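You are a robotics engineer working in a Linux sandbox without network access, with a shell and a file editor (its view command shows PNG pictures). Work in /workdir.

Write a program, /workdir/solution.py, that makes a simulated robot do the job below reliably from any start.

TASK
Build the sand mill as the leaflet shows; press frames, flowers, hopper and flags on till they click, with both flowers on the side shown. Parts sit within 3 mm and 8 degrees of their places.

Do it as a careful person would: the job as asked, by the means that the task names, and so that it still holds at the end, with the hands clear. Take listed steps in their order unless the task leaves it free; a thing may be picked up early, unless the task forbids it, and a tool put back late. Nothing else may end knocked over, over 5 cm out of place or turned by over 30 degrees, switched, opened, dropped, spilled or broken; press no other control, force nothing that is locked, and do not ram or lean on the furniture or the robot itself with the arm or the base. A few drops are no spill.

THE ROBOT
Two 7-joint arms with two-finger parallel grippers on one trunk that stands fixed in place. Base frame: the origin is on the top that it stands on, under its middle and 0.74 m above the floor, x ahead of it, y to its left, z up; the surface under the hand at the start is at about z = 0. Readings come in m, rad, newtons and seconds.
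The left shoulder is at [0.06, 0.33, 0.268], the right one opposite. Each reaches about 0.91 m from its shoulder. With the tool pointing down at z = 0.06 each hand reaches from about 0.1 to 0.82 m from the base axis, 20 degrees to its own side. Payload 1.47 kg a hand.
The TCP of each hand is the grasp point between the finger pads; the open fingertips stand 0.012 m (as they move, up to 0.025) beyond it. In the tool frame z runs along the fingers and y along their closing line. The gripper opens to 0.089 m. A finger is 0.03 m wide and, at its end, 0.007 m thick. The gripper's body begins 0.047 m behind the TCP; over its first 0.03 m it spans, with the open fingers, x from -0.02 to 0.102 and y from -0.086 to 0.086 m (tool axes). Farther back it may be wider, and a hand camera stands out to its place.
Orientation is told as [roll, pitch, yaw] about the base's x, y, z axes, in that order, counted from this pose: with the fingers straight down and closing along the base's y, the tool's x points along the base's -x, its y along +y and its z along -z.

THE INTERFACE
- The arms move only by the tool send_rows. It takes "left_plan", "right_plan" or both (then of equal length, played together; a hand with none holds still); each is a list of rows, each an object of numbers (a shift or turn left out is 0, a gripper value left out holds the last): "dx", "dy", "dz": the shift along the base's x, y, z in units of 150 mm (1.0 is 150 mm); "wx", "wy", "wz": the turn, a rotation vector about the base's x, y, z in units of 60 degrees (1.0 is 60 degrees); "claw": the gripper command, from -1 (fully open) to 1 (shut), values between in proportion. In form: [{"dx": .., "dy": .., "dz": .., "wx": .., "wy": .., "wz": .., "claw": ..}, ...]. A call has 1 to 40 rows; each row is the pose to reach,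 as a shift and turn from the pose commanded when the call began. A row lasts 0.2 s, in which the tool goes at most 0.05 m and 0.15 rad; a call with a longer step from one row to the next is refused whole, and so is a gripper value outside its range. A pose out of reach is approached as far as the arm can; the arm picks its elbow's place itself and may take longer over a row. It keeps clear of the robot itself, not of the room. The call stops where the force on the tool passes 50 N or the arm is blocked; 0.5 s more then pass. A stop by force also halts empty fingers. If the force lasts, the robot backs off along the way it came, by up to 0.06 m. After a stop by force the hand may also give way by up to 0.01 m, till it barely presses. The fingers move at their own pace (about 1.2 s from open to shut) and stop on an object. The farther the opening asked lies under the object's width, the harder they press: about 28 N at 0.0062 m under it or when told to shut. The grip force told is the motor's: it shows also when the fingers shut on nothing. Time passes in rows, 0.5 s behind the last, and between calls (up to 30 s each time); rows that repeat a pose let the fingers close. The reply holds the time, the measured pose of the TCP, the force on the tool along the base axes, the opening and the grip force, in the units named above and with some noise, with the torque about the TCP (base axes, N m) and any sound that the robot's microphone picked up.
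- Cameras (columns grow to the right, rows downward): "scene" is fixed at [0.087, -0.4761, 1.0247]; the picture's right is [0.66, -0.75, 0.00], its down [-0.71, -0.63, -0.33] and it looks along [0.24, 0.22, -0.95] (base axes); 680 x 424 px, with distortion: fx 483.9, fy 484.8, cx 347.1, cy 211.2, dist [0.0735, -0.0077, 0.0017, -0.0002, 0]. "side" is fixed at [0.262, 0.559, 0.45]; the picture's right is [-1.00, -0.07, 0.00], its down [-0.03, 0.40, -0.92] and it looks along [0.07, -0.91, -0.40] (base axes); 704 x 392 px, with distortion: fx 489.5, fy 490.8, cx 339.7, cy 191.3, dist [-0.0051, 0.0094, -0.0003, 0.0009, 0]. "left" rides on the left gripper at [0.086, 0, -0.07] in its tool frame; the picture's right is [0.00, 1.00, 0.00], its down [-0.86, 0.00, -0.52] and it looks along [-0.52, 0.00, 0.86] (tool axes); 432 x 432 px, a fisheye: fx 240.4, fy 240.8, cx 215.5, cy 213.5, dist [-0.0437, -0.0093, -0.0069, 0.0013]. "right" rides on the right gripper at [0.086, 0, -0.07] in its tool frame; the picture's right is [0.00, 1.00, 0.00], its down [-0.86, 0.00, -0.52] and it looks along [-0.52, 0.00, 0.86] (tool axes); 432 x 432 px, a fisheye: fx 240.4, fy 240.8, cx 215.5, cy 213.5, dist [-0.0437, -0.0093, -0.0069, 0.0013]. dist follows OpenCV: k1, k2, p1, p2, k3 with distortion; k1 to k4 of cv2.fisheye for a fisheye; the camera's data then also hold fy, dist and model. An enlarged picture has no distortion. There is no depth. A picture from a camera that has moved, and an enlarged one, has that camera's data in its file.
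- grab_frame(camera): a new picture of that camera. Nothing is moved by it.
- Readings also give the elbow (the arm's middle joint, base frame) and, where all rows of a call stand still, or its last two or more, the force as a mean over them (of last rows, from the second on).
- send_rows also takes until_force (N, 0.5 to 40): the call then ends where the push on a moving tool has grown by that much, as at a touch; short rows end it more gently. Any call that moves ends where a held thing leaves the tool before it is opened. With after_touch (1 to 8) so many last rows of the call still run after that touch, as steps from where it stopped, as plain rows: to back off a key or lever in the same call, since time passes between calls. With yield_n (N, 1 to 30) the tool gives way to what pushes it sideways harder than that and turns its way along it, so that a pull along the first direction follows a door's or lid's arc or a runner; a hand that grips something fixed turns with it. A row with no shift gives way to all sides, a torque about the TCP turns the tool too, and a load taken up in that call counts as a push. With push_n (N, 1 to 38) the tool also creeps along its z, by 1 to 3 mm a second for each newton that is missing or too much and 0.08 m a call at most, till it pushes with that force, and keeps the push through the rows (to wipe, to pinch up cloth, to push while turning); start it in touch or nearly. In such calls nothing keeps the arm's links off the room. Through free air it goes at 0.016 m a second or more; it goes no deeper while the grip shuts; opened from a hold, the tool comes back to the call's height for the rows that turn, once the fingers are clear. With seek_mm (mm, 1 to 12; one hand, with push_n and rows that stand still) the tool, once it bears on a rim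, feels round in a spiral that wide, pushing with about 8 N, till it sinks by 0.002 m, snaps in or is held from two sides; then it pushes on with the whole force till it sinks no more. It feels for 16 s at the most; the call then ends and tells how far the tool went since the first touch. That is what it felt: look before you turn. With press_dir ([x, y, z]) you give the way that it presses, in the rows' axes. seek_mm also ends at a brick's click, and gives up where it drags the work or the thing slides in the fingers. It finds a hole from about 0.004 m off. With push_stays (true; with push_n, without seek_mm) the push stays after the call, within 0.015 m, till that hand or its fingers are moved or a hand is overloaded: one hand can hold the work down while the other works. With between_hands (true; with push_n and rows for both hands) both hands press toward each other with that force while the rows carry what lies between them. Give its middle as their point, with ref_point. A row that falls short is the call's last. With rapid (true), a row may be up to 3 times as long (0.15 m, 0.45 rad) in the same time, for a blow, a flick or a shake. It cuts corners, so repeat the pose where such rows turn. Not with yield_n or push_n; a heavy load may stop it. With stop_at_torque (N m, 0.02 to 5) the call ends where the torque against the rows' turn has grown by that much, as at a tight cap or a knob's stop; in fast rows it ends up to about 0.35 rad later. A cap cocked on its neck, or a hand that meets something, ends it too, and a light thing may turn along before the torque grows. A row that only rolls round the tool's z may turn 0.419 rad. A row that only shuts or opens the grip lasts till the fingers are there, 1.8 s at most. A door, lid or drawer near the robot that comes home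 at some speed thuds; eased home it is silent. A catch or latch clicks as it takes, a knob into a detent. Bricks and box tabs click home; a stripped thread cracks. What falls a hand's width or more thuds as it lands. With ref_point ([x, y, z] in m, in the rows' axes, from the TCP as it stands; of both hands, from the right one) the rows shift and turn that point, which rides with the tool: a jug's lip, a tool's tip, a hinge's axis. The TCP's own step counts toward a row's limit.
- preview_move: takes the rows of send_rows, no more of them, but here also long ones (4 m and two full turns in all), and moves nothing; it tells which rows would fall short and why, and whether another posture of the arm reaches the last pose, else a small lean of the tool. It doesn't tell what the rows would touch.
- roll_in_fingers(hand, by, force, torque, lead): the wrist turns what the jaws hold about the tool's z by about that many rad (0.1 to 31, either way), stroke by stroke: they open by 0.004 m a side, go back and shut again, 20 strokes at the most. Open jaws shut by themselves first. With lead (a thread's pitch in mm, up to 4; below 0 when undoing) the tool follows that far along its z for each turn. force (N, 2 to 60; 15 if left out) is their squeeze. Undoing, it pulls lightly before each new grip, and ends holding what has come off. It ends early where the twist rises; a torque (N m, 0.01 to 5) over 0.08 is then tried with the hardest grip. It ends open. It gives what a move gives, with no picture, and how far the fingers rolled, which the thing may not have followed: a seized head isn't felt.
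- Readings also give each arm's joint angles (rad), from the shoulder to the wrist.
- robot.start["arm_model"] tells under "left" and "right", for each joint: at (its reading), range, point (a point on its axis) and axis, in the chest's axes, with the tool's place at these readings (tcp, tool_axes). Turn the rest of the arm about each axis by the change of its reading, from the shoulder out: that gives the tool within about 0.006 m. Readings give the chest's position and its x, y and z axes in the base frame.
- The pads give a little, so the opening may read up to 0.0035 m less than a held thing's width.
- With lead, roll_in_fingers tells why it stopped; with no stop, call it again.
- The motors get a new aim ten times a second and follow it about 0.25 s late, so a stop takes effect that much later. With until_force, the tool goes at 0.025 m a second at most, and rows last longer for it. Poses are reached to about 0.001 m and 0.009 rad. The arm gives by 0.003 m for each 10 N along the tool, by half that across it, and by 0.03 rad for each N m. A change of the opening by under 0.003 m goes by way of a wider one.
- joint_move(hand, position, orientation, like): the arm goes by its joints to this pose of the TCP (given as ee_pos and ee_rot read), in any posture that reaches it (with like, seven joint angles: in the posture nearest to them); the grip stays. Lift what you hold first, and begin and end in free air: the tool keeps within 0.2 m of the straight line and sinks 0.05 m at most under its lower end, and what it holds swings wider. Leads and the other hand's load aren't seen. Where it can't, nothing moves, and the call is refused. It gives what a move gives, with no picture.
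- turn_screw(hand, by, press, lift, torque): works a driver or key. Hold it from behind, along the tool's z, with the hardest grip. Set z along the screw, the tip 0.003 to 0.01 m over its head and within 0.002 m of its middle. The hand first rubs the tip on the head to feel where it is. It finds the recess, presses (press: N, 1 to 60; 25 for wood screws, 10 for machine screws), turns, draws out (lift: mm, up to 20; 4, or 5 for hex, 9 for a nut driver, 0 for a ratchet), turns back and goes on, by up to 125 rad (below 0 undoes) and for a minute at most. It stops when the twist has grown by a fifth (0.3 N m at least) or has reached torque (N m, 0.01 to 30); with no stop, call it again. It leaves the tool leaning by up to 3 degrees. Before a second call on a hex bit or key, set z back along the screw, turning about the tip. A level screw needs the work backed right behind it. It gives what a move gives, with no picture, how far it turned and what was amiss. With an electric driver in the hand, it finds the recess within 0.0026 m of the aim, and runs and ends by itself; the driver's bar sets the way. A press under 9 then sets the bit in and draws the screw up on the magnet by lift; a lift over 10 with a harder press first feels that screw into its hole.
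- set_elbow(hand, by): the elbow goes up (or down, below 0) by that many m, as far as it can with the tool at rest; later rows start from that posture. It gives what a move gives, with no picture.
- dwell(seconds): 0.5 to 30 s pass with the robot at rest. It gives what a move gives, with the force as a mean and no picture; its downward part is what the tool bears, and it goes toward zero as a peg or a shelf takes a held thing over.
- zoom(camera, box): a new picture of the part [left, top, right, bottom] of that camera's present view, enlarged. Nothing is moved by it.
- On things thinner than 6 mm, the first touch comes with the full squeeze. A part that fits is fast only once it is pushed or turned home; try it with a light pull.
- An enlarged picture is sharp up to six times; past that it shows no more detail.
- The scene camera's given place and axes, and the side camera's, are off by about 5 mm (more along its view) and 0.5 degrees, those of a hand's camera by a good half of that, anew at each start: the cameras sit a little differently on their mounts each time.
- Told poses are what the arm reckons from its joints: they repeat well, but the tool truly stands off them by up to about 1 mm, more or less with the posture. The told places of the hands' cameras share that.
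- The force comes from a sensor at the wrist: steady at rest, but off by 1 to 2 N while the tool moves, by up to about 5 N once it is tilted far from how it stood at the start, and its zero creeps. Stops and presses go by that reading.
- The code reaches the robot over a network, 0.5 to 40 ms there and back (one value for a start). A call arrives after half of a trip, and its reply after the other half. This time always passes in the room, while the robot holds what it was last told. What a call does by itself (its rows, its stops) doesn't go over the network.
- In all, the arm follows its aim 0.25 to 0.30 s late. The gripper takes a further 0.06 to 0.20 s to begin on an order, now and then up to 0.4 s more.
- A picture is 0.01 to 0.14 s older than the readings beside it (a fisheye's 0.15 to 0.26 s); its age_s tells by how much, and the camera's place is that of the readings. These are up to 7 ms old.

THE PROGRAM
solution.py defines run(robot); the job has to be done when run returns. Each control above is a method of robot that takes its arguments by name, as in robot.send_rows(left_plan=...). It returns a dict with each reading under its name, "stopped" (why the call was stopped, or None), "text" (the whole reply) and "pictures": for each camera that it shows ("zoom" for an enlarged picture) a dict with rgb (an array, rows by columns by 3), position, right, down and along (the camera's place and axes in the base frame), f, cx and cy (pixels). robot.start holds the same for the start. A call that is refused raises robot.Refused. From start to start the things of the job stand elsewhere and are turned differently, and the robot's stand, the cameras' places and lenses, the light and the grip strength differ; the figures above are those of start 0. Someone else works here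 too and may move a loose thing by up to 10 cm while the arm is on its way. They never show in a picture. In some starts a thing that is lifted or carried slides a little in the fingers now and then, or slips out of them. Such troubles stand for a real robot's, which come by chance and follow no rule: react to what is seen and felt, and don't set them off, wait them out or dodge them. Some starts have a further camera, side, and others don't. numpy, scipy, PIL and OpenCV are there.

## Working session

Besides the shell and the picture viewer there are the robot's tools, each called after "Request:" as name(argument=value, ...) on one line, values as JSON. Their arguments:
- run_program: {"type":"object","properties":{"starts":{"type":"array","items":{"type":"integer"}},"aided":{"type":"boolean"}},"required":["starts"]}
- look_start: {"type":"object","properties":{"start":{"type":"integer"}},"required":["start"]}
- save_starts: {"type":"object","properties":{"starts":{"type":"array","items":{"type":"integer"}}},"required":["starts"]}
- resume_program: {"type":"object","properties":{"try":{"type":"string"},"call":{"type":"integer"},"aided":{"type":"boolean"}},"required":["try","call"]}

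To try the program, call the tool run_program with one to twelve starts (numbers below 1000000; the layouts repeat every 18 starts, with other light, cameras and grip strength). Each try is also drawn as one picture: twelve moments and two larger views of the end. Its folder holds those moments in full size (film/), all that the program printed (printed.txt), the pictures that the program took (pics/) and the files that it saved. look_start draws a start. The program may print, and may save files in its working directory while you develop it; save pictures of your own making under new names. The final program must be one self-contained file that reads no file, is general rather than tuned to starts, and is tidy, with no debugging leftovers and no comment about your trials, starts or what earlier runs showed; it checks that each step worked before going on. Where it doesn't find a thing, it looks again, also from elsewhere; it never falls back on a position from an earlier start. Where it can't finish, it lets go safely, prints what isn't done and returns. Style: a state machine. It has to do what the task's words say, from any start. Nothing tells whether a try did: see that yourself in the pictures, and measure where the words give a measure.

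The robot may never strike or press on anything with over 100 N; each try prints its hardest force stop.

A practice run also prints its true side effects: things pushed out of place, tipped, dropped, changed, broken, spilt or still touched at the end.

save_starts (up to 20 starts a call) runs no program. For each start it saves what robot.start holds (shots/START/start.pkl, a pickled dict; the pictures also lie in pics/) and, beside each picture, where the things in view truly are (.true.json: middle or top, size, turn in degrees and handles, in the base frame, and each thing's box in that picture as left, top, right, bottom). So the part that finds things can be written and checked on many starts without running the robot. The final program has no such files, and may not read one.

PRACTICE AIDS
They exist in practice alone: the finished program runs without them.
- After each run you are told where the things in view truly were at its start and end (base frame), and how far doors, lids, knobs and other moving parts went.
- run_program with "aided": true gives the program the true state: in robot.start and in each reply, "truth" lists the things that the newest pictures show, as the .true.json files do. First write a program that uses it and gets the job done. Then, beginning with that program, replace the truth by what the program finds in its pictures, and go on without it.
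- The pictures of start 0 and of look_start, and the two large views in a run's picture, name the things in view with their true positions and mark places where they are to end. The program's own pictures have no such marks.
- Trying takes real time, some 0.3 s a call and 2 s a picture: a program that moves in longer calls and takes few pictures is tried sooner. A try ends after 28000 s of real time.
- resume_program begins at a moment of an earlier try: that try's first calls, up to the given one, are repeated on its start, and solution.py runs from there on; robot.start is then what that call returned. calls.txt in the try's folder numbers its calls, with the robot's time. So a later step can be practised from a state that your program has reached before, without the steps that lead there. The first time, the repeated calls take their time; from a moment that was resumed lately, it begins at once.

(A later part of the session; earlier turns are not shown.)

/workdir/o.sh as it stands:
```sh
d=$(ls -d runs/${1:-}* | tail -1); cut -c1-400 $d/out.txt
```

```bash
cd /workdir && wc src/*.py x/*.py | tail -60 && cat o3.sh o4.sh
```

```text
    27     91   2224 x/col.py
   101    258   5412 x/core0.py
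   112    442   7017 x/dev.py
    13     16    673 x/e1.py
    26     79   1438 x/e10.py
    38     54   2584 x/e2.py
    31     63   2009 x/e3.py
    26     33   1956 x/e4.py
    26     36   1927 x/e5.py
    16     29    925 x/e6.py
    17     40   1178 x/e7.py
    26     52   1472 x/e8.py
    14     34    819 x/e9.py
    26     59   1979 x/g1.py
    12     25    870 x/g2.py
     7     30    736 x/g3.py
    33     85   2855 x/g4.py
    74    188   4920 x/geo.py
    37     93   2057 x/k0.py
    45    113   2591 x/k1.py
    47    114   2688 x/k2.py
    54    130   2892 x/k3.py
    46    151   2659 x/k4.py
    18     50    717 x/k5.py
    53    212   3381 x/ld.py
    14     69   1198 x/lib.py
    79    264   5987 x/man.py
     9     35    602 x/mk.py
    54    114   4071 x/models0.py
    24     53   1112 x/ov.py
    26     64   1672 x/p1.py
    19     38   1126 x/p8.py
    34    151   2207 x/pl.py
    44    169   2694 x/rec.py
    11     35    524 x/rv.py
     1      9     82 x/s1.py
     8     20    377 x/sub.py
    27     94   1660 x/sv.py
    11     27    753 x/t10.py
    12     31    849 x/t11.py
    10     32    785 x/t12.py
     9     32    544 x/t13.py
    12     63    892 x/t14.py
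    12     47    863 x/t15.py
     7     33    548 x/t16.py
     9     21    680 x/t17.py
     8     14    570 x/t18.py
    10     26    704 x/t19.py
    16     41   1069 x/t20.py
     5      8    238 x/t21.py
     7     32    537 x/t4.py
    15     41    988 x/t5.py
    11     41    930 x/t6.py
    19     42   1065 x/t7.py
    20     35   1134 x/t8.py
    17     69   1271 x/t9.py
    12     63    790 x/tr.py
    21    231   3031 x/vis0.py
     9     61    684 x/why.py
  4107  20033 226401 total
# compact log: sh o3.sh run [from-regex] [to-regex]
sh o.sh $1 | sed -n "/${2:-.}/,/${3:-ZZZZ}/p" | sed 's/ q\[[^]]*\]//; s/stopped in row.*as was asked.*/STOP/; s/ t=[0-9.]* cpu [0-9.]*//; s/send_rows *//; s/until_force=/u/' | cut -c1-170
# summary of runs: sh o4.sh prefix
for d in runs/$1*; do echo "--- $d"; python3 - $d <<'PY'
import sys,re
o=[];cpu=0
for l in open(sys.argv[1]+'/out.txt'):
    m=re.search(r'cpu ([\d.]+)',l);cpu+=float(m[1]) if m else 0
    if l.startswith('=='):
        w=l.split();st=w[2]
        if st=='PICK_UP': o.append('| '+w[1]+':'+re.sub(r'ight|eft|seat |frame |wheel ','',l.split(None,5)[5].split('(')[0]).strip().replace('None','ASIDE'))
        elif st not in('PLAN','INSERT','INSPECT','PUT_DOWN','HAND_OVER'): o.append(w[1]+':'+st)
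    elif 'heard' in l: o.append(l.split()[0]+'<'+','.join(re.findall('snap|pop|click|thud|crack',l.split('heard')[1]))+'>')
    elif l.startswith('!!'): o.append('\n  '+l.strip()[:150]+'\n')
    elif 'CHECK' in l: o.append('%s/%s'%re.search(r'([\d.]+) mm ([\d.]+) deg',l).groups())
    elif l.startswith('Traceback'): o.append('TRACEBACK')
print(*o,'cpu %d'%cpu)
PY
done
```

```bash
cd /workdir && cat src/m_job.py
```

```text
# ---------------------------------------------------------------------------
# The job
# ---------------------------------------------------------------------------

MOST_TROUBLES = 24
# A joint that comes open is heard, not seen. So these kinds are pressed in turn till all have clicked again:
# the floor and the roof for the frames under them, the others for themselves.
MENDING = [FLOOR, ROOF, FLOOR, HOPPER, ROOF, FLOOR, SHORT_FRAME, FLOOR, FLAG, ROOF, FLOOR, FLOWER, ROOF, FLOOR]


class State(Enum):
    SURVEY = auto()
    PLAN = auto()
    PICK_UP = auto()
    HAND_OVER = auto()
    PUT_DOWN = auto()
    INSERT = auto()
    INSPECT = auto()
    PRESS_HOME = auto()
    RESEAT = auto()
    RECOVER = auto()
    FINISH = auto()


class Job:
    """The state machine. Each state's method does its step, checks it and returns the next state."""

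    def __init__(self, robot):
        self.rig = Rig(robot)
        self.hands = self.rig.hands
        self.world = World([hand.first_view for hand in self.hands] + [View(robot.start["pictures"]["scene"], Camera())])
        self.eyes = Eyes(self.rig, self.world)
        self.errand = None
        self.suspects = [seat for kind in MENDING for seat in self.world.seats if seat.kind is kind]
        self.straightened = []
        self.troubles = 0

    def run(self, state):
        while state:
            try:
                state = getattr(self, state.name.lower())()
            except Trouble as trouble:
                print(f"{state.name}: {trouble}")
                self.troubles += 1
                self.eyes.stale |= isinstance(trouble, Lost)
                state = State.RECOVER if self.troubles < MOST_TROUBLES else State.FINISH

    # Steps that the states share

    def open_joints(self):
        return max(0, sum(seat.filled and seat.clicks for seat in self.world.seats) - self.rig.clicks)

    def with_load(self):
        """The next state while a hand holds the errand's part."""
        if self.errand.failures > 2:
            self.errand.seat = None
        if self.errand.seat is None or self.errand.part.kind is BASE:
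            return State.PUT_DOWN
        return State.HAND_OVER if self.errand.handed_over else State.INSERT

    def enter(self, hand, poses):
        """Go to the first of the poses, to work along the others."""
        path = reach(self.world, hand, poses)
        hand.exit = poses[0]
        return path

    def leave(self, hand, step=10 * MM):
        hand.glide(hand.exit, step)
        hand.exit = None

    def close_on(self, hand, part, grasp):
        """Feel in to the grasp and shut the fingers on the part."""
        tool = part.pose @ grasp.tool
        hand.glide(backed(tool, 40 * MM))
        if hand.feel(tool, 4, 3 * MM) > 3 * MM:
            raise Trouble(f"the fingers met something on their way to the {part.kind.name}")
        hand.grip(0)
        if not grasp.closed_at(hand.width):
            hand.grip(grasp.opening)
            raise Trouble(f"the fingers did not close on the {part.kind.name}")
        hand.load, hand.hold = part, inv(hand.pose) @ part.pose

    def let_go(self, hand, opening, back=BACK):
        hand.grip(opening)
        hand.load, hand.exit = None, backed(hand.pose, back)
        hand.lift_off(opening)
        self.leave(hand)

    def back_up(self, hand, seat):
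        """Set a hand's shut fingertips where they hold the mill against the push on a seat."""
        tool = Planner(self.world, self.hands, None).backing(hand, seat)
        hand.grip(0)
        self.enter(hand, [backed(tool), tool])
        hand.glide(backed(tool, 30 * MM))
        tool = self.eyes.inspect(hand, seat.bearers[0])[1] @ inv(self.world.site) @ tool
        hand.glide(backed(tool, 6 * MM), 5 * MM)
        hand.glide(tool, 0.7 * MM)
        return hand

    def push(self, ways, most, done, still=None):
        """Push with each hand its way, without drifting and ever harder, till it is done. One hand may just hold still."""
        self.rig.call("dwell", seconds=0.5)
        pushes = [Push(hand, way) for hand, way in ways.items()]
        active = [push for push in pushes if push.hand is not still]
        for _ in range(18):
            force = min(push.force for push in active)
            if done() or force > 0.85 * most or max(push.depth for push in active) > 7 * MM:
                break
            load = min(1.35 * force + 1.2, most - 1)
            for push in active:
                push.advance()
            self.rig.step({push.hand: push.aim(load) for push in pushes})

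    def press(self, hand, seat, backer):
        """Press the held part into its seat till it clicks. Tells whether it did."""
        way, snaps = -self.world.way_out(seat), self.rig.snaps
        ways = {hand: way, backer: -way} if seat.kind is FLOWER else {hand: way}
        self.push(ways, 16 if seat.kind is TALL_FRAME else 5, lambda: self.rig.snaps > snaps, backer)
        if seat.kind is FLOWER:
            self.rig.step({h: h.pose for h in ways})
        return self.rig.snaps > snaps

    # The states

    def survey(self):
        self.eyes.survey()
        world = self.world
        if any(hand.load for hand in self.hands):
            return self.with_load()
        if not world.mill:
            base = next(part for part in world.loose if part.kind is BASE)
            world.site = choose_site(world, self.hands, base)
            if world.site is base.pose:
                world.loose.remove(base)
                world.seats[0].filled = True
        return State.PLAN

    def plan(self):
        if self.world.open_seats:
            self.errand = next_errand(self.world, self.hands)
            return State.PICK_UP
        if self.open_joints() and self.suspects:
            return State.RESEAT if self.suspects[0].clicks else State.PRESS_HOME
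        return State.FINISH

    def pick_up(self):
        part, hand, grasp = self.errand.part, self.errand.hand, self.errand.grasp
        planner = Planner(self.world, self.hands, part)
        tool, lift = part.pose @ grasp.tool, planner.lift()
        hand.grip(grasp.opening)
        self.enter(hand, [backed(tool), tool, moved(tool, lift)])
        planned = part.pose
        self.eyes.locate(hand, part)
        part.pose = part.kind.nearest_twin(part.pose, planned)
        grasp = min(grasp.twins(part), key=lambda twin: norm(gap(tool, part.pose @ twin.tool)[1]))
        if part.kind.miss(part.pose, planned)[1] > 25 * DEG or not planner.fits(part.pose @ grasp.tool, grasp, lift):
            raise Trouble(f"seen from close by, the {part.kind.name} needs another grasp")
        self.close_on(hand, part, grasp)
        self.world.loose.remove(part)
        hand.exit = moved(hand.aim, lift)
        hand.glide(moved(hand.aim, 25 * MM * EZ), 5 * MM)
        self.leave(hand, 20 * MM)
        return self.with_load()

    def hand_over(self):
        part, giver, taker = self.errand.part, self.errand.hand, self.errand.hand.other
        planner = Planner(self.world, self.hands, part)
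        given = replace(self.errand.grasp, tool=inv(giver.hold))
        meeting = planner.meeting(giver, given, planner.takings(taker, self.errand.seat))
        if not meeting:
            raise Trouble(f"the hands cannot meet with the {part.kind.name}")
        grasp, part.pose = meeting
        giving, taking = part.pose @ given.tool, part.pose @ grasp.tool
        taker.grip(grasp.opening)
        reach(self.world, giver, [giving, backed(giving, 1.5 * BACK)])
        self.enter(taker, [backed(taking, 1.5 * BACK)])
        taker.glide(backed(taking, 45 * MM))
        part.pose = self.eyes.offered(taker)
        if norm(gap(taking, part.pose @ grasp.tool)[1]) > 15 * DEG:
            raise Trouble(f"the {part.kind.name} has turned in the fingers")
        self.close_on(taker, part, grasp)
        self.errand = replace(self.errand, hand=taker, grasp=grasp, handed_over=False)
        taker.exit = None
        self.let_go(giver, given.opening, 1.5 * BACK)
        return State.INSERT

    def put_down(self):
        part, hand, seat = self.errand.part, self.errand.hand, self.errand.seat
        grasp = replace(self.errand.grasp, tool=inv(hand.hold))
        part.pose = hand.pose @ hand.hold
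        goal = self.world.site if seat else Planner(self.world, self.hands, part).spot(hand, grasp)
        if goal is None:
            raise Trouble(f"there is no place to put the {part.kind.name} down")
        tool = goal @ grasp.tool
        self.enter(hand, [moved(tool, HOVER * EZ), tool, backed(tool)])
        hand.feel(moved(tool, -1 * MM * EZ), 3, 2 * MM)
        part.pose = laid_down(part.kind, hand.pose @ hand.hold)
        part.asides += 1
        self.world.loose.append(part)
        self.let_go(hand, grasp.opening)
        self.eyes.locate(hand, part)
        if seat:
            self.world.loose.remove(part)
            self.world.site, seat.filled = part.pose, True
        return State.PLAN

    def insert(self):
        world, hand, seat = self.world, self.errand.hand, self.errand.seat
        grasp = replace(self.errand.grasp, tool=inv(hand.hold))
        goal = Planner(world, self.hands, hand.load).placing(hand, self.errand.grasp, seat)[1]
        if goal is None:
            raise Trouble(f"the {hand.name} hand cannot get the {seat.kind.name} to its seat")
        site, way = world.site, world.way_out(seat)
        seat.local = inv(site) @ goal

        def tool(out):
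            return moved(site @ seat.local, way * out) @ inv(hand.hold)

        path = self.enter(hand, [tool(seat.free + HOVER), tool(0), backed(tool(0))])
        pieces = [(seat.kind, moved(goal, way * seat.free))] + [world.seated(bearer).piece for bearer in seat.bearers[-2:]]
        self.eyes.watch(hand.other, pieces, hand.balls(path))
        for out in (15 * MM, 4 * MM):
            hand.glide(tool(seat.free + out), 5 * MM)
            site = self.eyes.sight(hand, seat, site)
        backer = self.back_up(hand.other, seat) if seat.backed else None
        hand.glide(tool(seat.free + 2 * MM), 1 * MM)
        hand.exit = tool(seat.free + HOVER)
        if hand.feel(tool(seat.drop or 2 * MM)) > 1.5 * MM:
            raise Trouble(f"the {seat.kind.name} caught on its way in")
        if seat.clicks and not self.press(hand, seat, backer):
            raise Trouble(f"the {seat.kind.name} did not click")
        seat.filled = True
        self.let_go(hand, grasp.opening)
        if backer:
            self.leave(backer)
        return State.INSPECT

    def inspect(self):
        seat = self.errand.seat
        part, site = self.eyes.inspect(self.errand.hand, seat)
        off, angle = seat.kind.miss(part.pose, site @ seat.local)
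        if seat.bearers[0].kind is BASE:
            self.world.site = laid_down(BASE, site)
        if off < 2.8 * MM and angle < 7 * DEG:
            return State.PLAN
        if not seat.clicks or off > 5 * MM:
            self.world.loose.append(part)
            seat.filled = False
        elif seat not in self.straightened:
            self.straightened.append(seat)
            self.suspects.insert(0, seat)
            return State.RESEAT
        raise Trouble(f"the {seat.kind.name} sits {off / MM:.1f} mm and {angle / DEG:.0f} degrees off")

    def press_home(self):
        """Press on both ends of a plate at once, so that the frames under it click again."""
        seat, tools = self.suspects.pop(0), {}
        for hand in self.hands:
            tool = moved(plate_end(self.world.site, seat, hand.arm.mirror), 4 * MM * EZ)
            hand.grip(STRADDLE)
            self.enter(hand, [backed(tool), tool])
            hand.glide(backed(tool, 30 * MM))
            tools[hand] = self.eyes.inspect(hand, seat)[0].pose @ inv(self.world.seated(seat).pose) @ tool
        for hand, tool in tools.items():
            hand.glide(tool, 4 * MM)
        for _ in range(8 if seat.kind is FLOOR else 1):
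            heard = self.rig.snaps + self.rig.pops
            self.rig.step({hand: moved(tool, -2 * MM * EZ) for hand, tool in tools.items()})
            self.push(dict.fromkeys(tools, -EZ), 18 if seat.kind is FLOOR else 6, lambda: not self.open_joints())
            self.rig.step({hand: moved(hand.pose, 3 * MM * EZ) for hand in tools}, relax=True)
            if not self.open_joints() or self.rig.snaps + self.rig.pops == heard:
                break
        for hand in self.hands:
            self.leave(hand)
        return State.PLAN

    def reseat(self):
        """Draw a part a little way out of its seat, turn it straight and press it in again."""
        self.errand = reseating_errand(self.world, self.hands, self.suspects.pop(0))
        if not self.errand:
            return State.PLAN
        hand, grasp, seat = self.errand.hand, self.errand.grasp, self.errand.seat
        tool = self.errand.part.pose @ grasp.tool
        hand.grip(grasp.opening)
        self.enter(hand, [backed(tool), tool])
        hand.glide(backed(tool, 40 * MM))
        part, site = self.eyes.inspect(hand, seat)
        self.close_on(hand, part, grasp)
        twist = EZ * gap(part.pose, seat.kind.nearest_twin(site @ seat.local, part.pose))[1]
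        try:
            backer = self.back_up(hand.other, seat) if seat.backed else None
            hand.glide(moved(hand.aim, 2.5 * MM * self.world.way_out(seat), twist), 1 * MM)
            self.press(hand, seat, backer)
        finally:
            self.let_go(hand, grasp.opening)
        if backer:
            self.leave(backer)
        return State.INSPECT

    def recover(self):
        """Get the hands out, then try again, put the load down or look the table over."""
        for hand in self.hands:
            if hand.load and not self.errand.grasp.closed_at(hand.width):
                hand.load, self.eyes.stale = None, True
                hand.grip(self.errand.grasp.opening)
            if hand.exit is not None:
                hand.exit, way_out = None, hand.exit
                hand.glide(way_out, 10 * MM)
        if self.errand:
            self.errand.part.setbacks += (self.errand,)
        if not any(hand.load for hand in self.hands):
            return State.SURVEY if self.eyes.stale else State.PLAN
        self.errand.failures += 1
        if self.errand.failures % 2 == 0 and self.eyes.stale:
            return State.SURVEY
        return self.with_load()

    def finish(self):
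        """Lay down what is still held, take the hands clear and tell what is left undone."""
        for hand in self.hands:
            with contextlib.suppress(Trouble):
                if hand.exit is not None:
                    self.leave(hand)
                if hand.load:
                    self.errand.seat = None
                    self.put_down()
            with contextlib.suppress(Trouble):
                if hand.load:
                    hand.feel(moved(hand.aim, -hand.aim[2, 3] * EZ), step=5 * MM)
                    self.let_go(hand, hand.width + 10 * MM)
                if self.world.site is not None:
                    visit(self.world, hand, perches(self.world, hand))
        for seat in self.world.open_seats:
            print(f"Not done: the {seat.kind.name} is not in its place")
        if self.open_joints():
            print(f"Not done: {self.open_joints()} of the joints did not click")
        return None


def run(robot):
    Job(robot).run(State.SURVEY)
```

```bash
cd /workdir && cat src/f_hand.py src/i_move.py src/j_grasp.py
```

```text
# ---------------------------------------------------------------------------
# Driving the robot
# ---------------------------------------------------------------------------

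class Trouble(Exception):
    """A step did not go as planned."""


class Lost(Trouble):
    """Something is not where it was thought to be."""


class Refusal(Trouble):
    """The robot would not do as it was told."""


class Hand:
    """One arm with its gripper and camera."""

    def __init__(self, rig, name):
        self.rig, self.name = rig, name
        start = rig.robot.start
        self.arm = Arm(start["arm_model"][name], pose(start["chest position"], np.array(start["chest axes"]).T))
        self.camera = Camera()
        self.first_view, self.first_pose = View(start["pictures"][name], self.camera), self.pose
        self.mount = inv(self.pose) @ self.first_view.told
        self.aim = self.pose
        self.exit = None                         # while it is in among things, the pose by which it gets out
        self.load, self.hold = None, np.eye(4)   # the part in the fingers, and its pose in the tool frame

    def reading(self, what):
        return np.array(self.rig.readings[f"{self.name}_{what}"], float)

    @property
    def other(self):
        return self.rig.hands[self is self.rig.hands[0]]

    @property
    def pose(self):
        return pose(self.reading("ee_pos"), Rotation.from_euler("xyz", self.reading("ee_rot")).as_matrix()) @ TOOL_DOWN

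    @property
    def posture(self):
        return self.reading("joint angles")

    @property
    def width(self):
        return float(np.clip(self.reading("width"), 0, WIDE_OPEN))

    @property
    def force(self):
        return self.reading("wrist_force")

    def tool_balls(self):
        """Balls that hold the gripper and its load, in the tool frame."""
        balls = box_balls(gripper_boxes(self.width), 36 * MM)
        if self.load:
            skin = apply(self.hold, self.load.kind.skin)
            balls = np.r_[balls, [(*point, 10 * MM) for point in skin[spread(skin, 20 * MM)]]]
        return balls

    def balls(self, postures=None):
        """Balls that hold arm, gripper and load in all those postures, or as they are now."""
        postures = self.posture if postures is None else postures
        tool = balls_at(self.arm.tool_at(postures), self.tool_balls())
        return np.concatenate([self.arm.balls(postures), tool], -2).reshape(-1, 4)

    def looking(self, target, azimuth, elevation, distance):
        """The tool's pose that lets the camera look at the target. The azimuth counts toward the hand's own side."""
        axes = (turn(EZ * azimuth * DEG * -self.arm.mirror) @ turn(EY * elevation * DEG))[:3, [1, 2, 0]]
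        return pose(target - axes[:, 2] * distance, axes) @ inv(self.mount)

    def view_from(self, tool):
        """What the camera's geometry would be with the tool at that pose."""
        view = self.first_view.copy()
        view.told = tool @ self.mount
        return view

    def rows(self, poses, width=None):
        """The poses as an argument of send_rows."""
        plan = []
        for T in poses:
            by, vector = gap(self.aim, T)
            plan.append(dict(zip(("dx", "dy", "dz", "wx", "wy", "wz"), np.r_[by / 0.15, vector / (60 * DEG)].tolist())))
            if width is not None:
                plan[-1]["claw"] = float(np.clip(1 - 2 * width / WIDE_OPEN, -1, 1))
        return {f"{self.name}_plan": plan}

    def lift_off(self, width):
        """End a push: let the strain go where the tool stands, and back away along the fingers."""
        poses = [self.pose, self.pose @ shift(z=-4 * MM), self.pose @ shift(z=-10 * MM)]
        self.aim = self.pose if self.rig.call("send_rows", **self.rows(poses, width))["stopped"] else poses[-1]

    def glide(self, goal, step=15 * MM, width=None, **options):
        """Go straight to the goal. Tells whether a touch that the options wait for ended it."""
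        for _ in range(6):
            poses = line(self.aim, goal, step, 0.1)
            stopped = self.rig.call("send_rows", **self.rows(poses[:40], width), **options)["stopped"]
            if not stopped:
                self.aim = poses[:40][-1]
                if len(poses) <= 40:
                    return False
            elif "as much as was asked" in stopped:
                way = unit(gap(self.aim, goal)[0])
                self.aim = moved(self.aim, way * (gap(self.aim, self.pose)[0] @ way))
                return True
            else:
                self.aim = self.pose
                if self.load or "left the tool" not in stopped:
                    break
        raise Lost(f"the {self.name} hand was stopped: {stopped}")

    def feel(self, goal, force=3, step=1 * MM):
        """Go gently toward the goal till the tool touches something. Tells how much of the way is left."""
        self.glide(goal, step, until_force=force)
        return norm(gap(self.aim, goal)[0])

    def grip(self, width):
        self.rig.call("send_rows", **self.rows([self.aim] * 2, width))

    def jump(self, posture, goal):
        """Go by the joints to the goal, in about that posture."""
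        angles = Rotation.from_matrix((goal @ TOOL_DOWN)[:3, :3]).as_euler("xyz")
        reply = self.rig.call("joint_move", hand=self.name, position=goal[:3, 3].tolist(),
                              orientation=angles.tolist(), like=np.asarray(posture).tolist())
        self.aim = self.pose if reply["stopped"] else goal
        if reply["stopped"]:
            raise Lost(f"the {self.name} arm was stopped: {reply['stopped']}")


class Push:
    """A hand's push in one direction, from where it is aimed at the start."""

    def __init__(self, hand, way):
        self.hand, self.way = hand, way
        self.start, self.onward = hand.aim, 0.0
        self.free_force, self.free_moment = hand.force, hand.reading("moment")

    @property
    def force(self):
        return max(0.0, (self.free_force - self.hand.force) @ self.way)

    @property
    def depth(self):
        return gap(self.start, self.hand.pose)[0] @ self.way

    def advance(self):
        """Aim a little farther. Empty fingers also roll, till both bear alike."""
        hand = self.hand
        self.onward = max(self.depth, self.onward if self.force < 0.6 else -math.inf) + 0.4 * MM
        if not hand.load:
            axis = unit(np.cross(hand.pose[:3, 1], self.way))
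            roll = 0.03 * (hand.reading("moment") - self.free_moment) @ axis
            self.start = turn(axis * roll, apply(self.start, (-15 * MM, 0, tip_reach(hand.width)))) @ self.start

    def aim(self, load):
        """The aim at which the yielding arm keeps to its line while its fingertips push with that load."""
        hand, T = self.hand, moved(self.start, self.way * self.onward)
        return moved(T, *hand.arm.give(hand.posture, self.way * load, T[:3, 2] * tip_reach(hand.width)))


class Rig:
    """The robot: its newest readings, its hands and its cameras."""

    def __init__(self, robot):
        self.robot = robot
        self.readings = dict(robot.start)
        self.snaps = self.pops = 0   # how often joints were heard to click, and to come open again
        self.at_rest = True
        self.hands = [Hand(self, "left"), Hand(self, "right")]

    @property
    def clicks(self):
        return self.snaps - self.pops

    def call(self, control, **arguments):
        try:
            reply = getattr(self.robot, control)(**arguments)
        except self.robot.Refused as refusal:
            raise Refusal(f"{control} was refused: {refusal}") from None
        self.readings.update(reply)
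        heard = " ".join(re.findall("heard:.*", reply["text"]))
        self.snaps += heard.count("snap") + heard.count("click")
        self.pops += heard.count("pop")
        self.at_rest = control in ("dwell", "zoom", "grab_frame")
        return reply

    def step(self, aims, relax=False):
        """Take some hands at once to aims close by, and let the forces settle. They may first let their strain go."""
        plans = {}
        for hand, aim in aims.items():
            plans.update(hand.rows([hand.pose if relax else aim, aim, aim]))
        stopped = self.call("send_rows", **plans)["stopped"]
        for hand, aim in aims.items():
            hand.aim = hand.pose if stopped else aim

    def view(self, picture, hand):
        own, other = (apply(h.pose, box_triangles(gripper_boxes(h.width)[:end], 1 * MM))
                      for h, end in ((hand, -2), (hand.other, None)))
        balls = [h.arm.balls(h.posture) for h in self.hands]
        return View(picture, hand.camera, np.r_[own, other], np.concatenate(balls + [TRUNK_BALLS]))

    def picture(self, control, hand, **arguments):
        if not self.at_rest:
            self.call("dwell", seconds=0.5)
        pictures = self.call(control, camera=hand.name, **arguments)["pictures"]
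        return self.view(next(iter(pictures.values())), hand)

    def wide_view(self, hand):
        view = self.picture("grab_frame", hand)
        view.balance()
        return view

    def close_view(self, hand, points, margin=8 * MM):
        """An enlarged view of the points from a hand's camera, or None if it does not look their way."""
        lens = hand.view_from(hand.pose)
        rays = apply(inv(lens.pose), points)
        rays = rays[(unit(rays)[:, 2] > math.cos(50 * DEG)) & (unit(rays)[:, 1] < 0.5)]
        if len(rays) < 0.4 * len(points):
            return None
        slopes = rays[:, :2] / rays[:, 2:]
        middle, half = (slopes.min(0) + slopes.max(0)) / 2, np.ptp(slopes, axis=0).max() / 2 + margin / rays[:, 2].mean()
        ends = lens.project(apply(lens.pose, [(*(middle + (0, side * half)), 1) for side in (-1, 1)]), rim=np.inf)
        box = np.clip([ends[:, 0].mean() - 12, ends[0, 1], ends[:, 0].mean() + 12, ends[1, 1] + 1], 0, lens.size[0])
        return self.picture("zoom", hand, box=box.astype(int).tolist())


# ---------------------------------------------------------------------------
# Free ways for the arms
# ---------------------------------------------------------------------------

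JOINT_LEVERS = np.array([0.5, 0.55, 0.45, 0.45, 0.25, 0.28, 0.1])   # about how far each joint swings things


class Space:
    """The room that one arm has, as things stand now."""

    def __init__(self, world, hand, avoid=np.zeros((0, 4))):
        self.world, self.hand, self.arm = world, hand, hand.arm
        points = world.points()
        self.things = cKDTree(np.r_[points[spread(points, 7 * MM)], [-EZ]])
        self.avoid = np.r_[TRUNK_BALLS, hand.other.arm.balls(hand.other.posture)[self.arm.links == 0], avoid]
        self.tool = hand.tool_balls()

    def spare(self, postures, at_work=False):
        """For each posture, the least gap beyond the margins. At work the gripper may be near things."""
        links = np.r_[self.arm.links, np.full(len(self.tool), 7)]
        balls = np.concatenate([self.arm.balls(postures), balls_at(self.arm.tool_at(postures), self.tool)], 1)
        outer = balls[:, (links >= 3) & (links < (7 if at_work else 8))]
        centres, radii = outer[..., :3], outer[..., 3]
        upper = balls[:, links == 2]
        gaps = [self.world.wall_gaps(centres) - radii - (12 if at_work else 22) * MM,
                self.world.wall_gaps(upper[..., :3]) - upper[..., 3] - 8 * MM,
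                centres[..., 2] - radii - self.world.ground - 15 * MM,
                self.things.query(centres, distance_upper_bound=0.085)[0] - radii - 14 * MM,
                (ball_gaps(balls, self.avoid).min(2) - (10 * (links < 7) if at_work else 20) * MM)[:, links >= 2],
                ball_gaps(balls[:, links >= 5], balls[:, links <= 2]).min(2) - (32 if at_work else 25) * MM,
                ball_gaps(balls[:, links == 7], balls[:, (links == 3) | (links == 4)]).min(2) - 20 * MM]
        return np.concatenate(gaps, 1).min(1)

    def strains(self, goals, at_work=False):
        """For each of many poses, the strain of the easiest free posture."""
        postures, strains = self.arm.choices(goals)
        reached = np.isfinite(strains)
        if reached.any():
            strains[reached] += np.where(self.spare(postures[reached], at_work) > 0, 0, np.inf)
        return strains.min(1)

    def passable(self, a, b, allowances):
        """Whether the straight way between two postures is free. At its ends it may be as tight as allowed."""
        length = norm((b - a) * JOINT_LEVERS)
        along = np.linspace(0, length, 2 + int(length / 0.015))
        least = sum(allowance * np.clip(1.3 - d / 0.08, 0, 1) for allowance, d in zip(allowances, (along, length - along)))
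        postures = np.linspace(a, b, len(along))
        return all((self.spare(postures[part]) >= least[part]).all() for part in (slice(None, None, 5), slice(None)))

    def route(self, goal):
        """Postures to pass on a free way to the goal posture, or None."""
        ends = np.array([self.hand.posture, goal])
        allowances = np.minimum(self.spare(ends) - 2 * MM, 0)
        if self.passable(*ends, allowances):
            return [goal]
        nodes = np.r_[ends, self.byways(ends)]
        allowances = np.r_[allowances, np.zeros(len(nodes) - 2)]
        lengths = np.linalg.norm((nodes[:, None] - nodes) * JOINT_LEVERS, axis=2) + 0.12
        lengths[0, 1] = lengths[1, 0] = 0
        free = set()
        for _ in range(1200):
            before = dijkstra(lengths, indices=0, return_predecessors=True)[1]
            way = [1]
            while way[0] > 0:
                way.insert(0, before[way[0]])
            if way[0] < 0:
                break
            for i, j in zip(way, way[1:]):
                if (i, j) not in free and not self.passable(nodes[i], nodes[j], allowances[[i, j]]):
                    lengths[i, j] = lengths[j, i] = 0
                    for k in {i, j} - {0, 1}:
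                        lengths[k] *= 1.1
                    break
                free.add((i, j))
            else:
                return list(nodes[way[1:]])
        return None

    def byways(self, ends):
        """Free postures above, behind and between two postures."""
        tools = self.arm.tool_at(ends)
        raised = [(moved(T @ shift(z=-back), EZ * rise), q) for T, q in zip(tools, ends)
                  for back in (0, 0.05, 0.12) for rise in (0.02, 0.07, 0.14, 0.24)]
        postures, good = self.arm.solve(*map(np.array, zip(*raised)))
        spreads = np.linspace(0.02, 0.4, 500)[:, None] / np.maximum(JOINT_LEVERS, 0.3)
        scattered = ends[0] + RANDOM.random((500, 1)) * (ends[1] - ends[0]) + RANDOM.normal(size=(500, 7)) * spreads
        scattered = np.clip(scattered, self.arm.limits[:, 0] + 0.15, self.arm.limits[:, 1] - 0.15)
        postures = np.r_[postures[good], scattered]
        places = self.arm.tool_at(postures)[:, :3, 3]
        postures = postures[(self.spare(postures) > 5 * MM) & (places[:, 0] > self.world.low[0]) & (places[:, 2] < 0.6)]
        return np.r_[postures[:60], RANDOM.permutation(postures[60:])[:60]]

    def path(self, posture, poses, allowance=0.0):
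        """The postures that rows through the poses lead to from a first one, or None if they are not free."""
        path = self.arm.follow(posture, [T for A, B in zip(poses, poses[1:]) for T in line(A, B, 0.03, 0.2)])
        return path if path is not None and self.spare(path, at_work=True).min() > -allowance else None

    def work(self, poses):
        """The easiest postures in which rows lead through the poses, or None."""
        for posture in self.arm.postures(poses[0]):
            if self.spare(posture[None], at_work=True)[0] > 0:
                path = self.path(posture, poses)
                if path is not None:
                    return path
        return None


def hop(hand, start, end, goal, splits=4):
    """Go straight from one posture to another: by the joints, in halves if need be, or at last by rows."""
    places = hand.arm.tool_at(np.linspace(start, end, 9))[:, :3, 3]
    bulge = np.linalg.norm(places - np.linspace(places[0], places[-1], 9), axis=1).max()
    short = not splits or norm((end - start) * JOINT_LEVERS) < 0.08
    if short or bulge < 0.12 and places[[0, -1], 2].min() - places[:, 2].min() < 0.03:
        with contextlib.suppress(Refusal):
            return hand.jump(end, goal)
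    if short:
        return hand.glide(goal, 25 * MM)
    middle = (start + end) / 2
    hop(hand, start, middle, hand.arm.tool_at(middle), splits - 1)
    return hop(hand, middle, end, goal, splits - 1)


def travel(world, hand, posture, goal):
    """Take a hand round everything to the goal pose in about that posture. Tells whether there was a way."""
    route = Space(world, hand, hand.other.balls()).route(posture) or []
    for node in route:
        hop(hand, hand.posture, node, goal if node is route[-1] else hand.arm.tool_at(node))
    return bool(route)


def visit(world, hand, goals, avoid=np.zeros((0, 4))):
    """Take a hand to the first of the goals that it can get to in free air. Tells whether there was one."""
    space = Space(world, hand, np.r_[hand.other.balls(), avoid])
    for goal in goals:
        for posture in hand.arm.postures(goal):
            if space.spare(posture[None])[0] > 5 * MM and travel(world, hand, posture, goal):
                return True
    return False


def perches(world, hand):
    """Poses high up on a hand's own side, from which it overlooks the mill if it can."""
    target = world.site[:3, 3] + 0.08 * EZ
    poses = [hand.looking(target, azimuth, elevation, distance) for distance in (0.38, 0.48, 0.58)
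             for elevation in (40, 55) for azimuth in (-80, -55, -105, -30)]
    return poses + [moved(TOOL_DOWN, hand.arm.shoulder + (x, y, 0.15)) for y in (0, 0.15) for x in (0.3, 0.4, 0.2)]


def make_way(world, hand, balls):
    """Take a hand out of the room that the balls need. Tells whether it is out."""
    if ball_gaps(hand.balls()[np.sum(hand.arm.links < 2):], balls).min() > 24 * MM:
        return True
    return hand.exit is None and visit(world, hand, perches(world, hand), balls)


def reach(world, hand, poses):
    """Take a hand to the first of the poses so that rows lead through the others. Returns the postures on that way."""
    space = Space(world, hand)
    path = space.work(poses)
    if path is None or not make_way(world, hand.other, hand.balls(path)):
        raise Trouble(f"no room to work for the {hand.name} hand")
    if not travel(world, hand, path[0], poses[0]):
        make_way(world, hand.other, hand.balls(np.r_[np.linspace(hand.posture, path[0], 6), path]))
        if not travel(world, hand, path[0], poses[0]):
            raise Trouble(f"no free way for the {hand.name} arm")
    path = space.path(hand.posture, poses, allowance=8 * MM)
    if path is None:
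        raise Trouble(f"the {hand.name} arm arrived in a posture that leaves it no room")
    return path


# ---------------------------------------------------------------------------
# Ways to hold the parts
# ---------------------------------------------------------------------------

@dataclass(eq=False)
class Grasp:
    tool: np.ndarray   # the tool's pose in the part's frame
    width: float
    opening: float     # of the fingers on their way in and out
    cost: float
    seats: bool        # whether the part may be put into the mill by it
    spins: bool        # whether it fits at any turn about the part's z

    def closed_at(self, width):
        """Whether fingers that have stopped at that width hold the part as meant."""
        return abs(width - self.width) < 2 * MM + 0.08 * self.width

    def likeness(self, other):
        """From 1 where the fingertips of both grasps come down in the same places, toward 0."""
        a, b = (apply(g.tool, [(0, side * g.opening / 2, tip_reach(g.opening)) for side in (-1, 1)]) for g in (self, other))
        return math.exp(-min(norm(a - b), norm(a - b[::-1])) / (10 * MM))

    def twins(self, part):
        """The like grasps round the part's z. On something round, one of them closes level."""
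        if self.spins or not part.kind.folds:
            level = heading(part.pose[2]) - heading(self.tool[:, 1]) + 90 * DEG
            angles = level + np.arange(0, 360, 15) * DEG
        else:
            angles = np.arange(0, 360, 360 // part.kind.folds) * DEG
        return [replace(self, tool=turn(EZ * angle) @ self.tool) for angle in angles]


def pinches(point, approach, across, width, depth, pitches, gape=16, cost=0.0, seats=False, spins=False):
    """Grasps that close across a point, with the pads' foremost corner so deep beyond it (all in mm).

    The tool comes along the approach, pitched either way about the closing line, with its camera on either side.
    """
    grasps = []
    for pitch in sorted({sign * pitch * DEG for pitch in pitches for sign in (1, -1)}):
        z = turn(across * pitch)[:3, :3] @ approach
        tips = (point + approach * (depth - 14 * abs(math.sin(pitch)))) * MM
        for y in (across, -across):
            tool = pose(tips - z * tip_reach(width * MM), np.c_[np.cross(y, z), y, z])
            opening = min((width + gape) * MM, WIDE_OPEN)
            grasps.append(Grasp(tool, width * MM, opening, cost + 1.5 * pitch ** 2, seats, spins))
    return grasps


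def frame_grasps(notch):
    grasps = pinches((0, 0, notch + 12), -EZ, EY, 7.7, 0, (0, 15, 30), 18, seats=True)
    return grasps + pinches((0, 0, 8), -EY, EX, 55.5, 2.5, (0, 20))


def wheel_grasps(radius):
    grasps = pinches((0, 0, 0), -EX, EY, 2 * radius - 3, 0.6 * radius, (0,), 18, seats=True)
    return grasps + pinches((0, 0, 41), -EX, EY, 6, 8, (0, 25))


def plate_grasps():
    grasps = []
    for x in (0, 18):
        grasps += pinches((x, 0, 6), -EZ, EY, 58, 4.6, (0, 15, 30), cost=x / 20, seats=True)
        grasps += pinches((x, 0, 6), -EZ, EY, 58, 4.6, (0,), 7, cost=1.5 + x / 20, seats=True)
    return grasps + pinches((24, 0, 6), EZ, EY, 58, 4.6, (0, 20)) + pinches((28, 29, 6), -EY, EZ, 12, 12, (0, 25))


def flower_grasps():
    from_face = pinches((0, 0, 11.5), -EZ, EY, 36.5, 9.3, (20, 30, 40), seats=True)
    camera_on_top = [grasp for grasp in from_face if grasp.tool[2, 0] < 0]
    return (camera_on_top + pinches((0, 0, 11.5), -EZ, EY, 36.5, 8, (0, 55))
            + pinches((0, 0, 0), EZ, EY, 14.8, 7, (0, 25), spins=True))


def tool_grasps(blade):
    grasps = pinches((0, 0, blade), -EZ, EY, 3.8, 0, (0, 15, 25, 35, 45, 60), 9, seats=True)
    return grasps + pinches((0, 0, 32), -EY, EX, 7.6, 2.4, (0,), spins=True)


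def flag_grasps():
    """From the top the pads also take in most of the pennant, so that it cannot turn far."""
    grasps = pinches((0, 6, 51), -EZ, EX, 6.8, 0, (0, 15, 30), 12, seats=True)
    for (i, z), (j, depth), (k, gape) in itertools.product(enumerate((26, 19)), enumerate((6, 3.4, 2.4)), enumerate((14, 7))):
        grasps += pinches((0, 0, z), -EX, EY, 6.8, depth, (0, 20, 40), gape, 0.3 * i + 0.4 * j + k, spins=True)
    return grasps


GRASPS = {
    BASE: [grasp for x in (-30, 30) for grasp in pinches((x, 0, 16), -EZ, EX, 18, 10.5, (0, 15), seats=True)],
    TALL_FRAME: frame_grasps(36.6), SHORT_FRAME: frame_grasps(20), BIG_WHEEL: wheel_grasps(32), SMALL_WHEEL: wheel_grasps(24),
    FLOOR: plate_grasps(), ROOF: plate_grasps(), FLOWER: flower_grasps(), FLAG: flag_grasps(),
    SPADE: tool_grasps(70), RAKE: tool_grasps(62),
    HOPPER: (pinches((0, 0, 39), -EZ, EY, 58.2, 10, (0, 15, 30, 45), seats=True)
             + pinches((0, 0, 39), -EX, EY, 58.2, 10, (0, 20)) + pinches((0, 0, 0), EZ, EY, 15.6, 8, (0, 25))),
    SIEVE: (pinches((0, 0, 28), -EZ, EY, 13, 17, (0, 15, 30), 14, seats=True)
            + pinches((0, 0, 2), EZ, EY, 50, 8, (0, 25, 50)))}
# From the side on a teal frame that stands in the finished tower.
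WAIST_GRASPS = [grasp for gape, cost in ((12, 0), (5, 1)) for depth in (7, 4)
                for grasp in pinches((0, 0, 23), -EY, EX, 50.5, depth, (15, 25, 35, 45), gape, cost + 2 / depth)]
```

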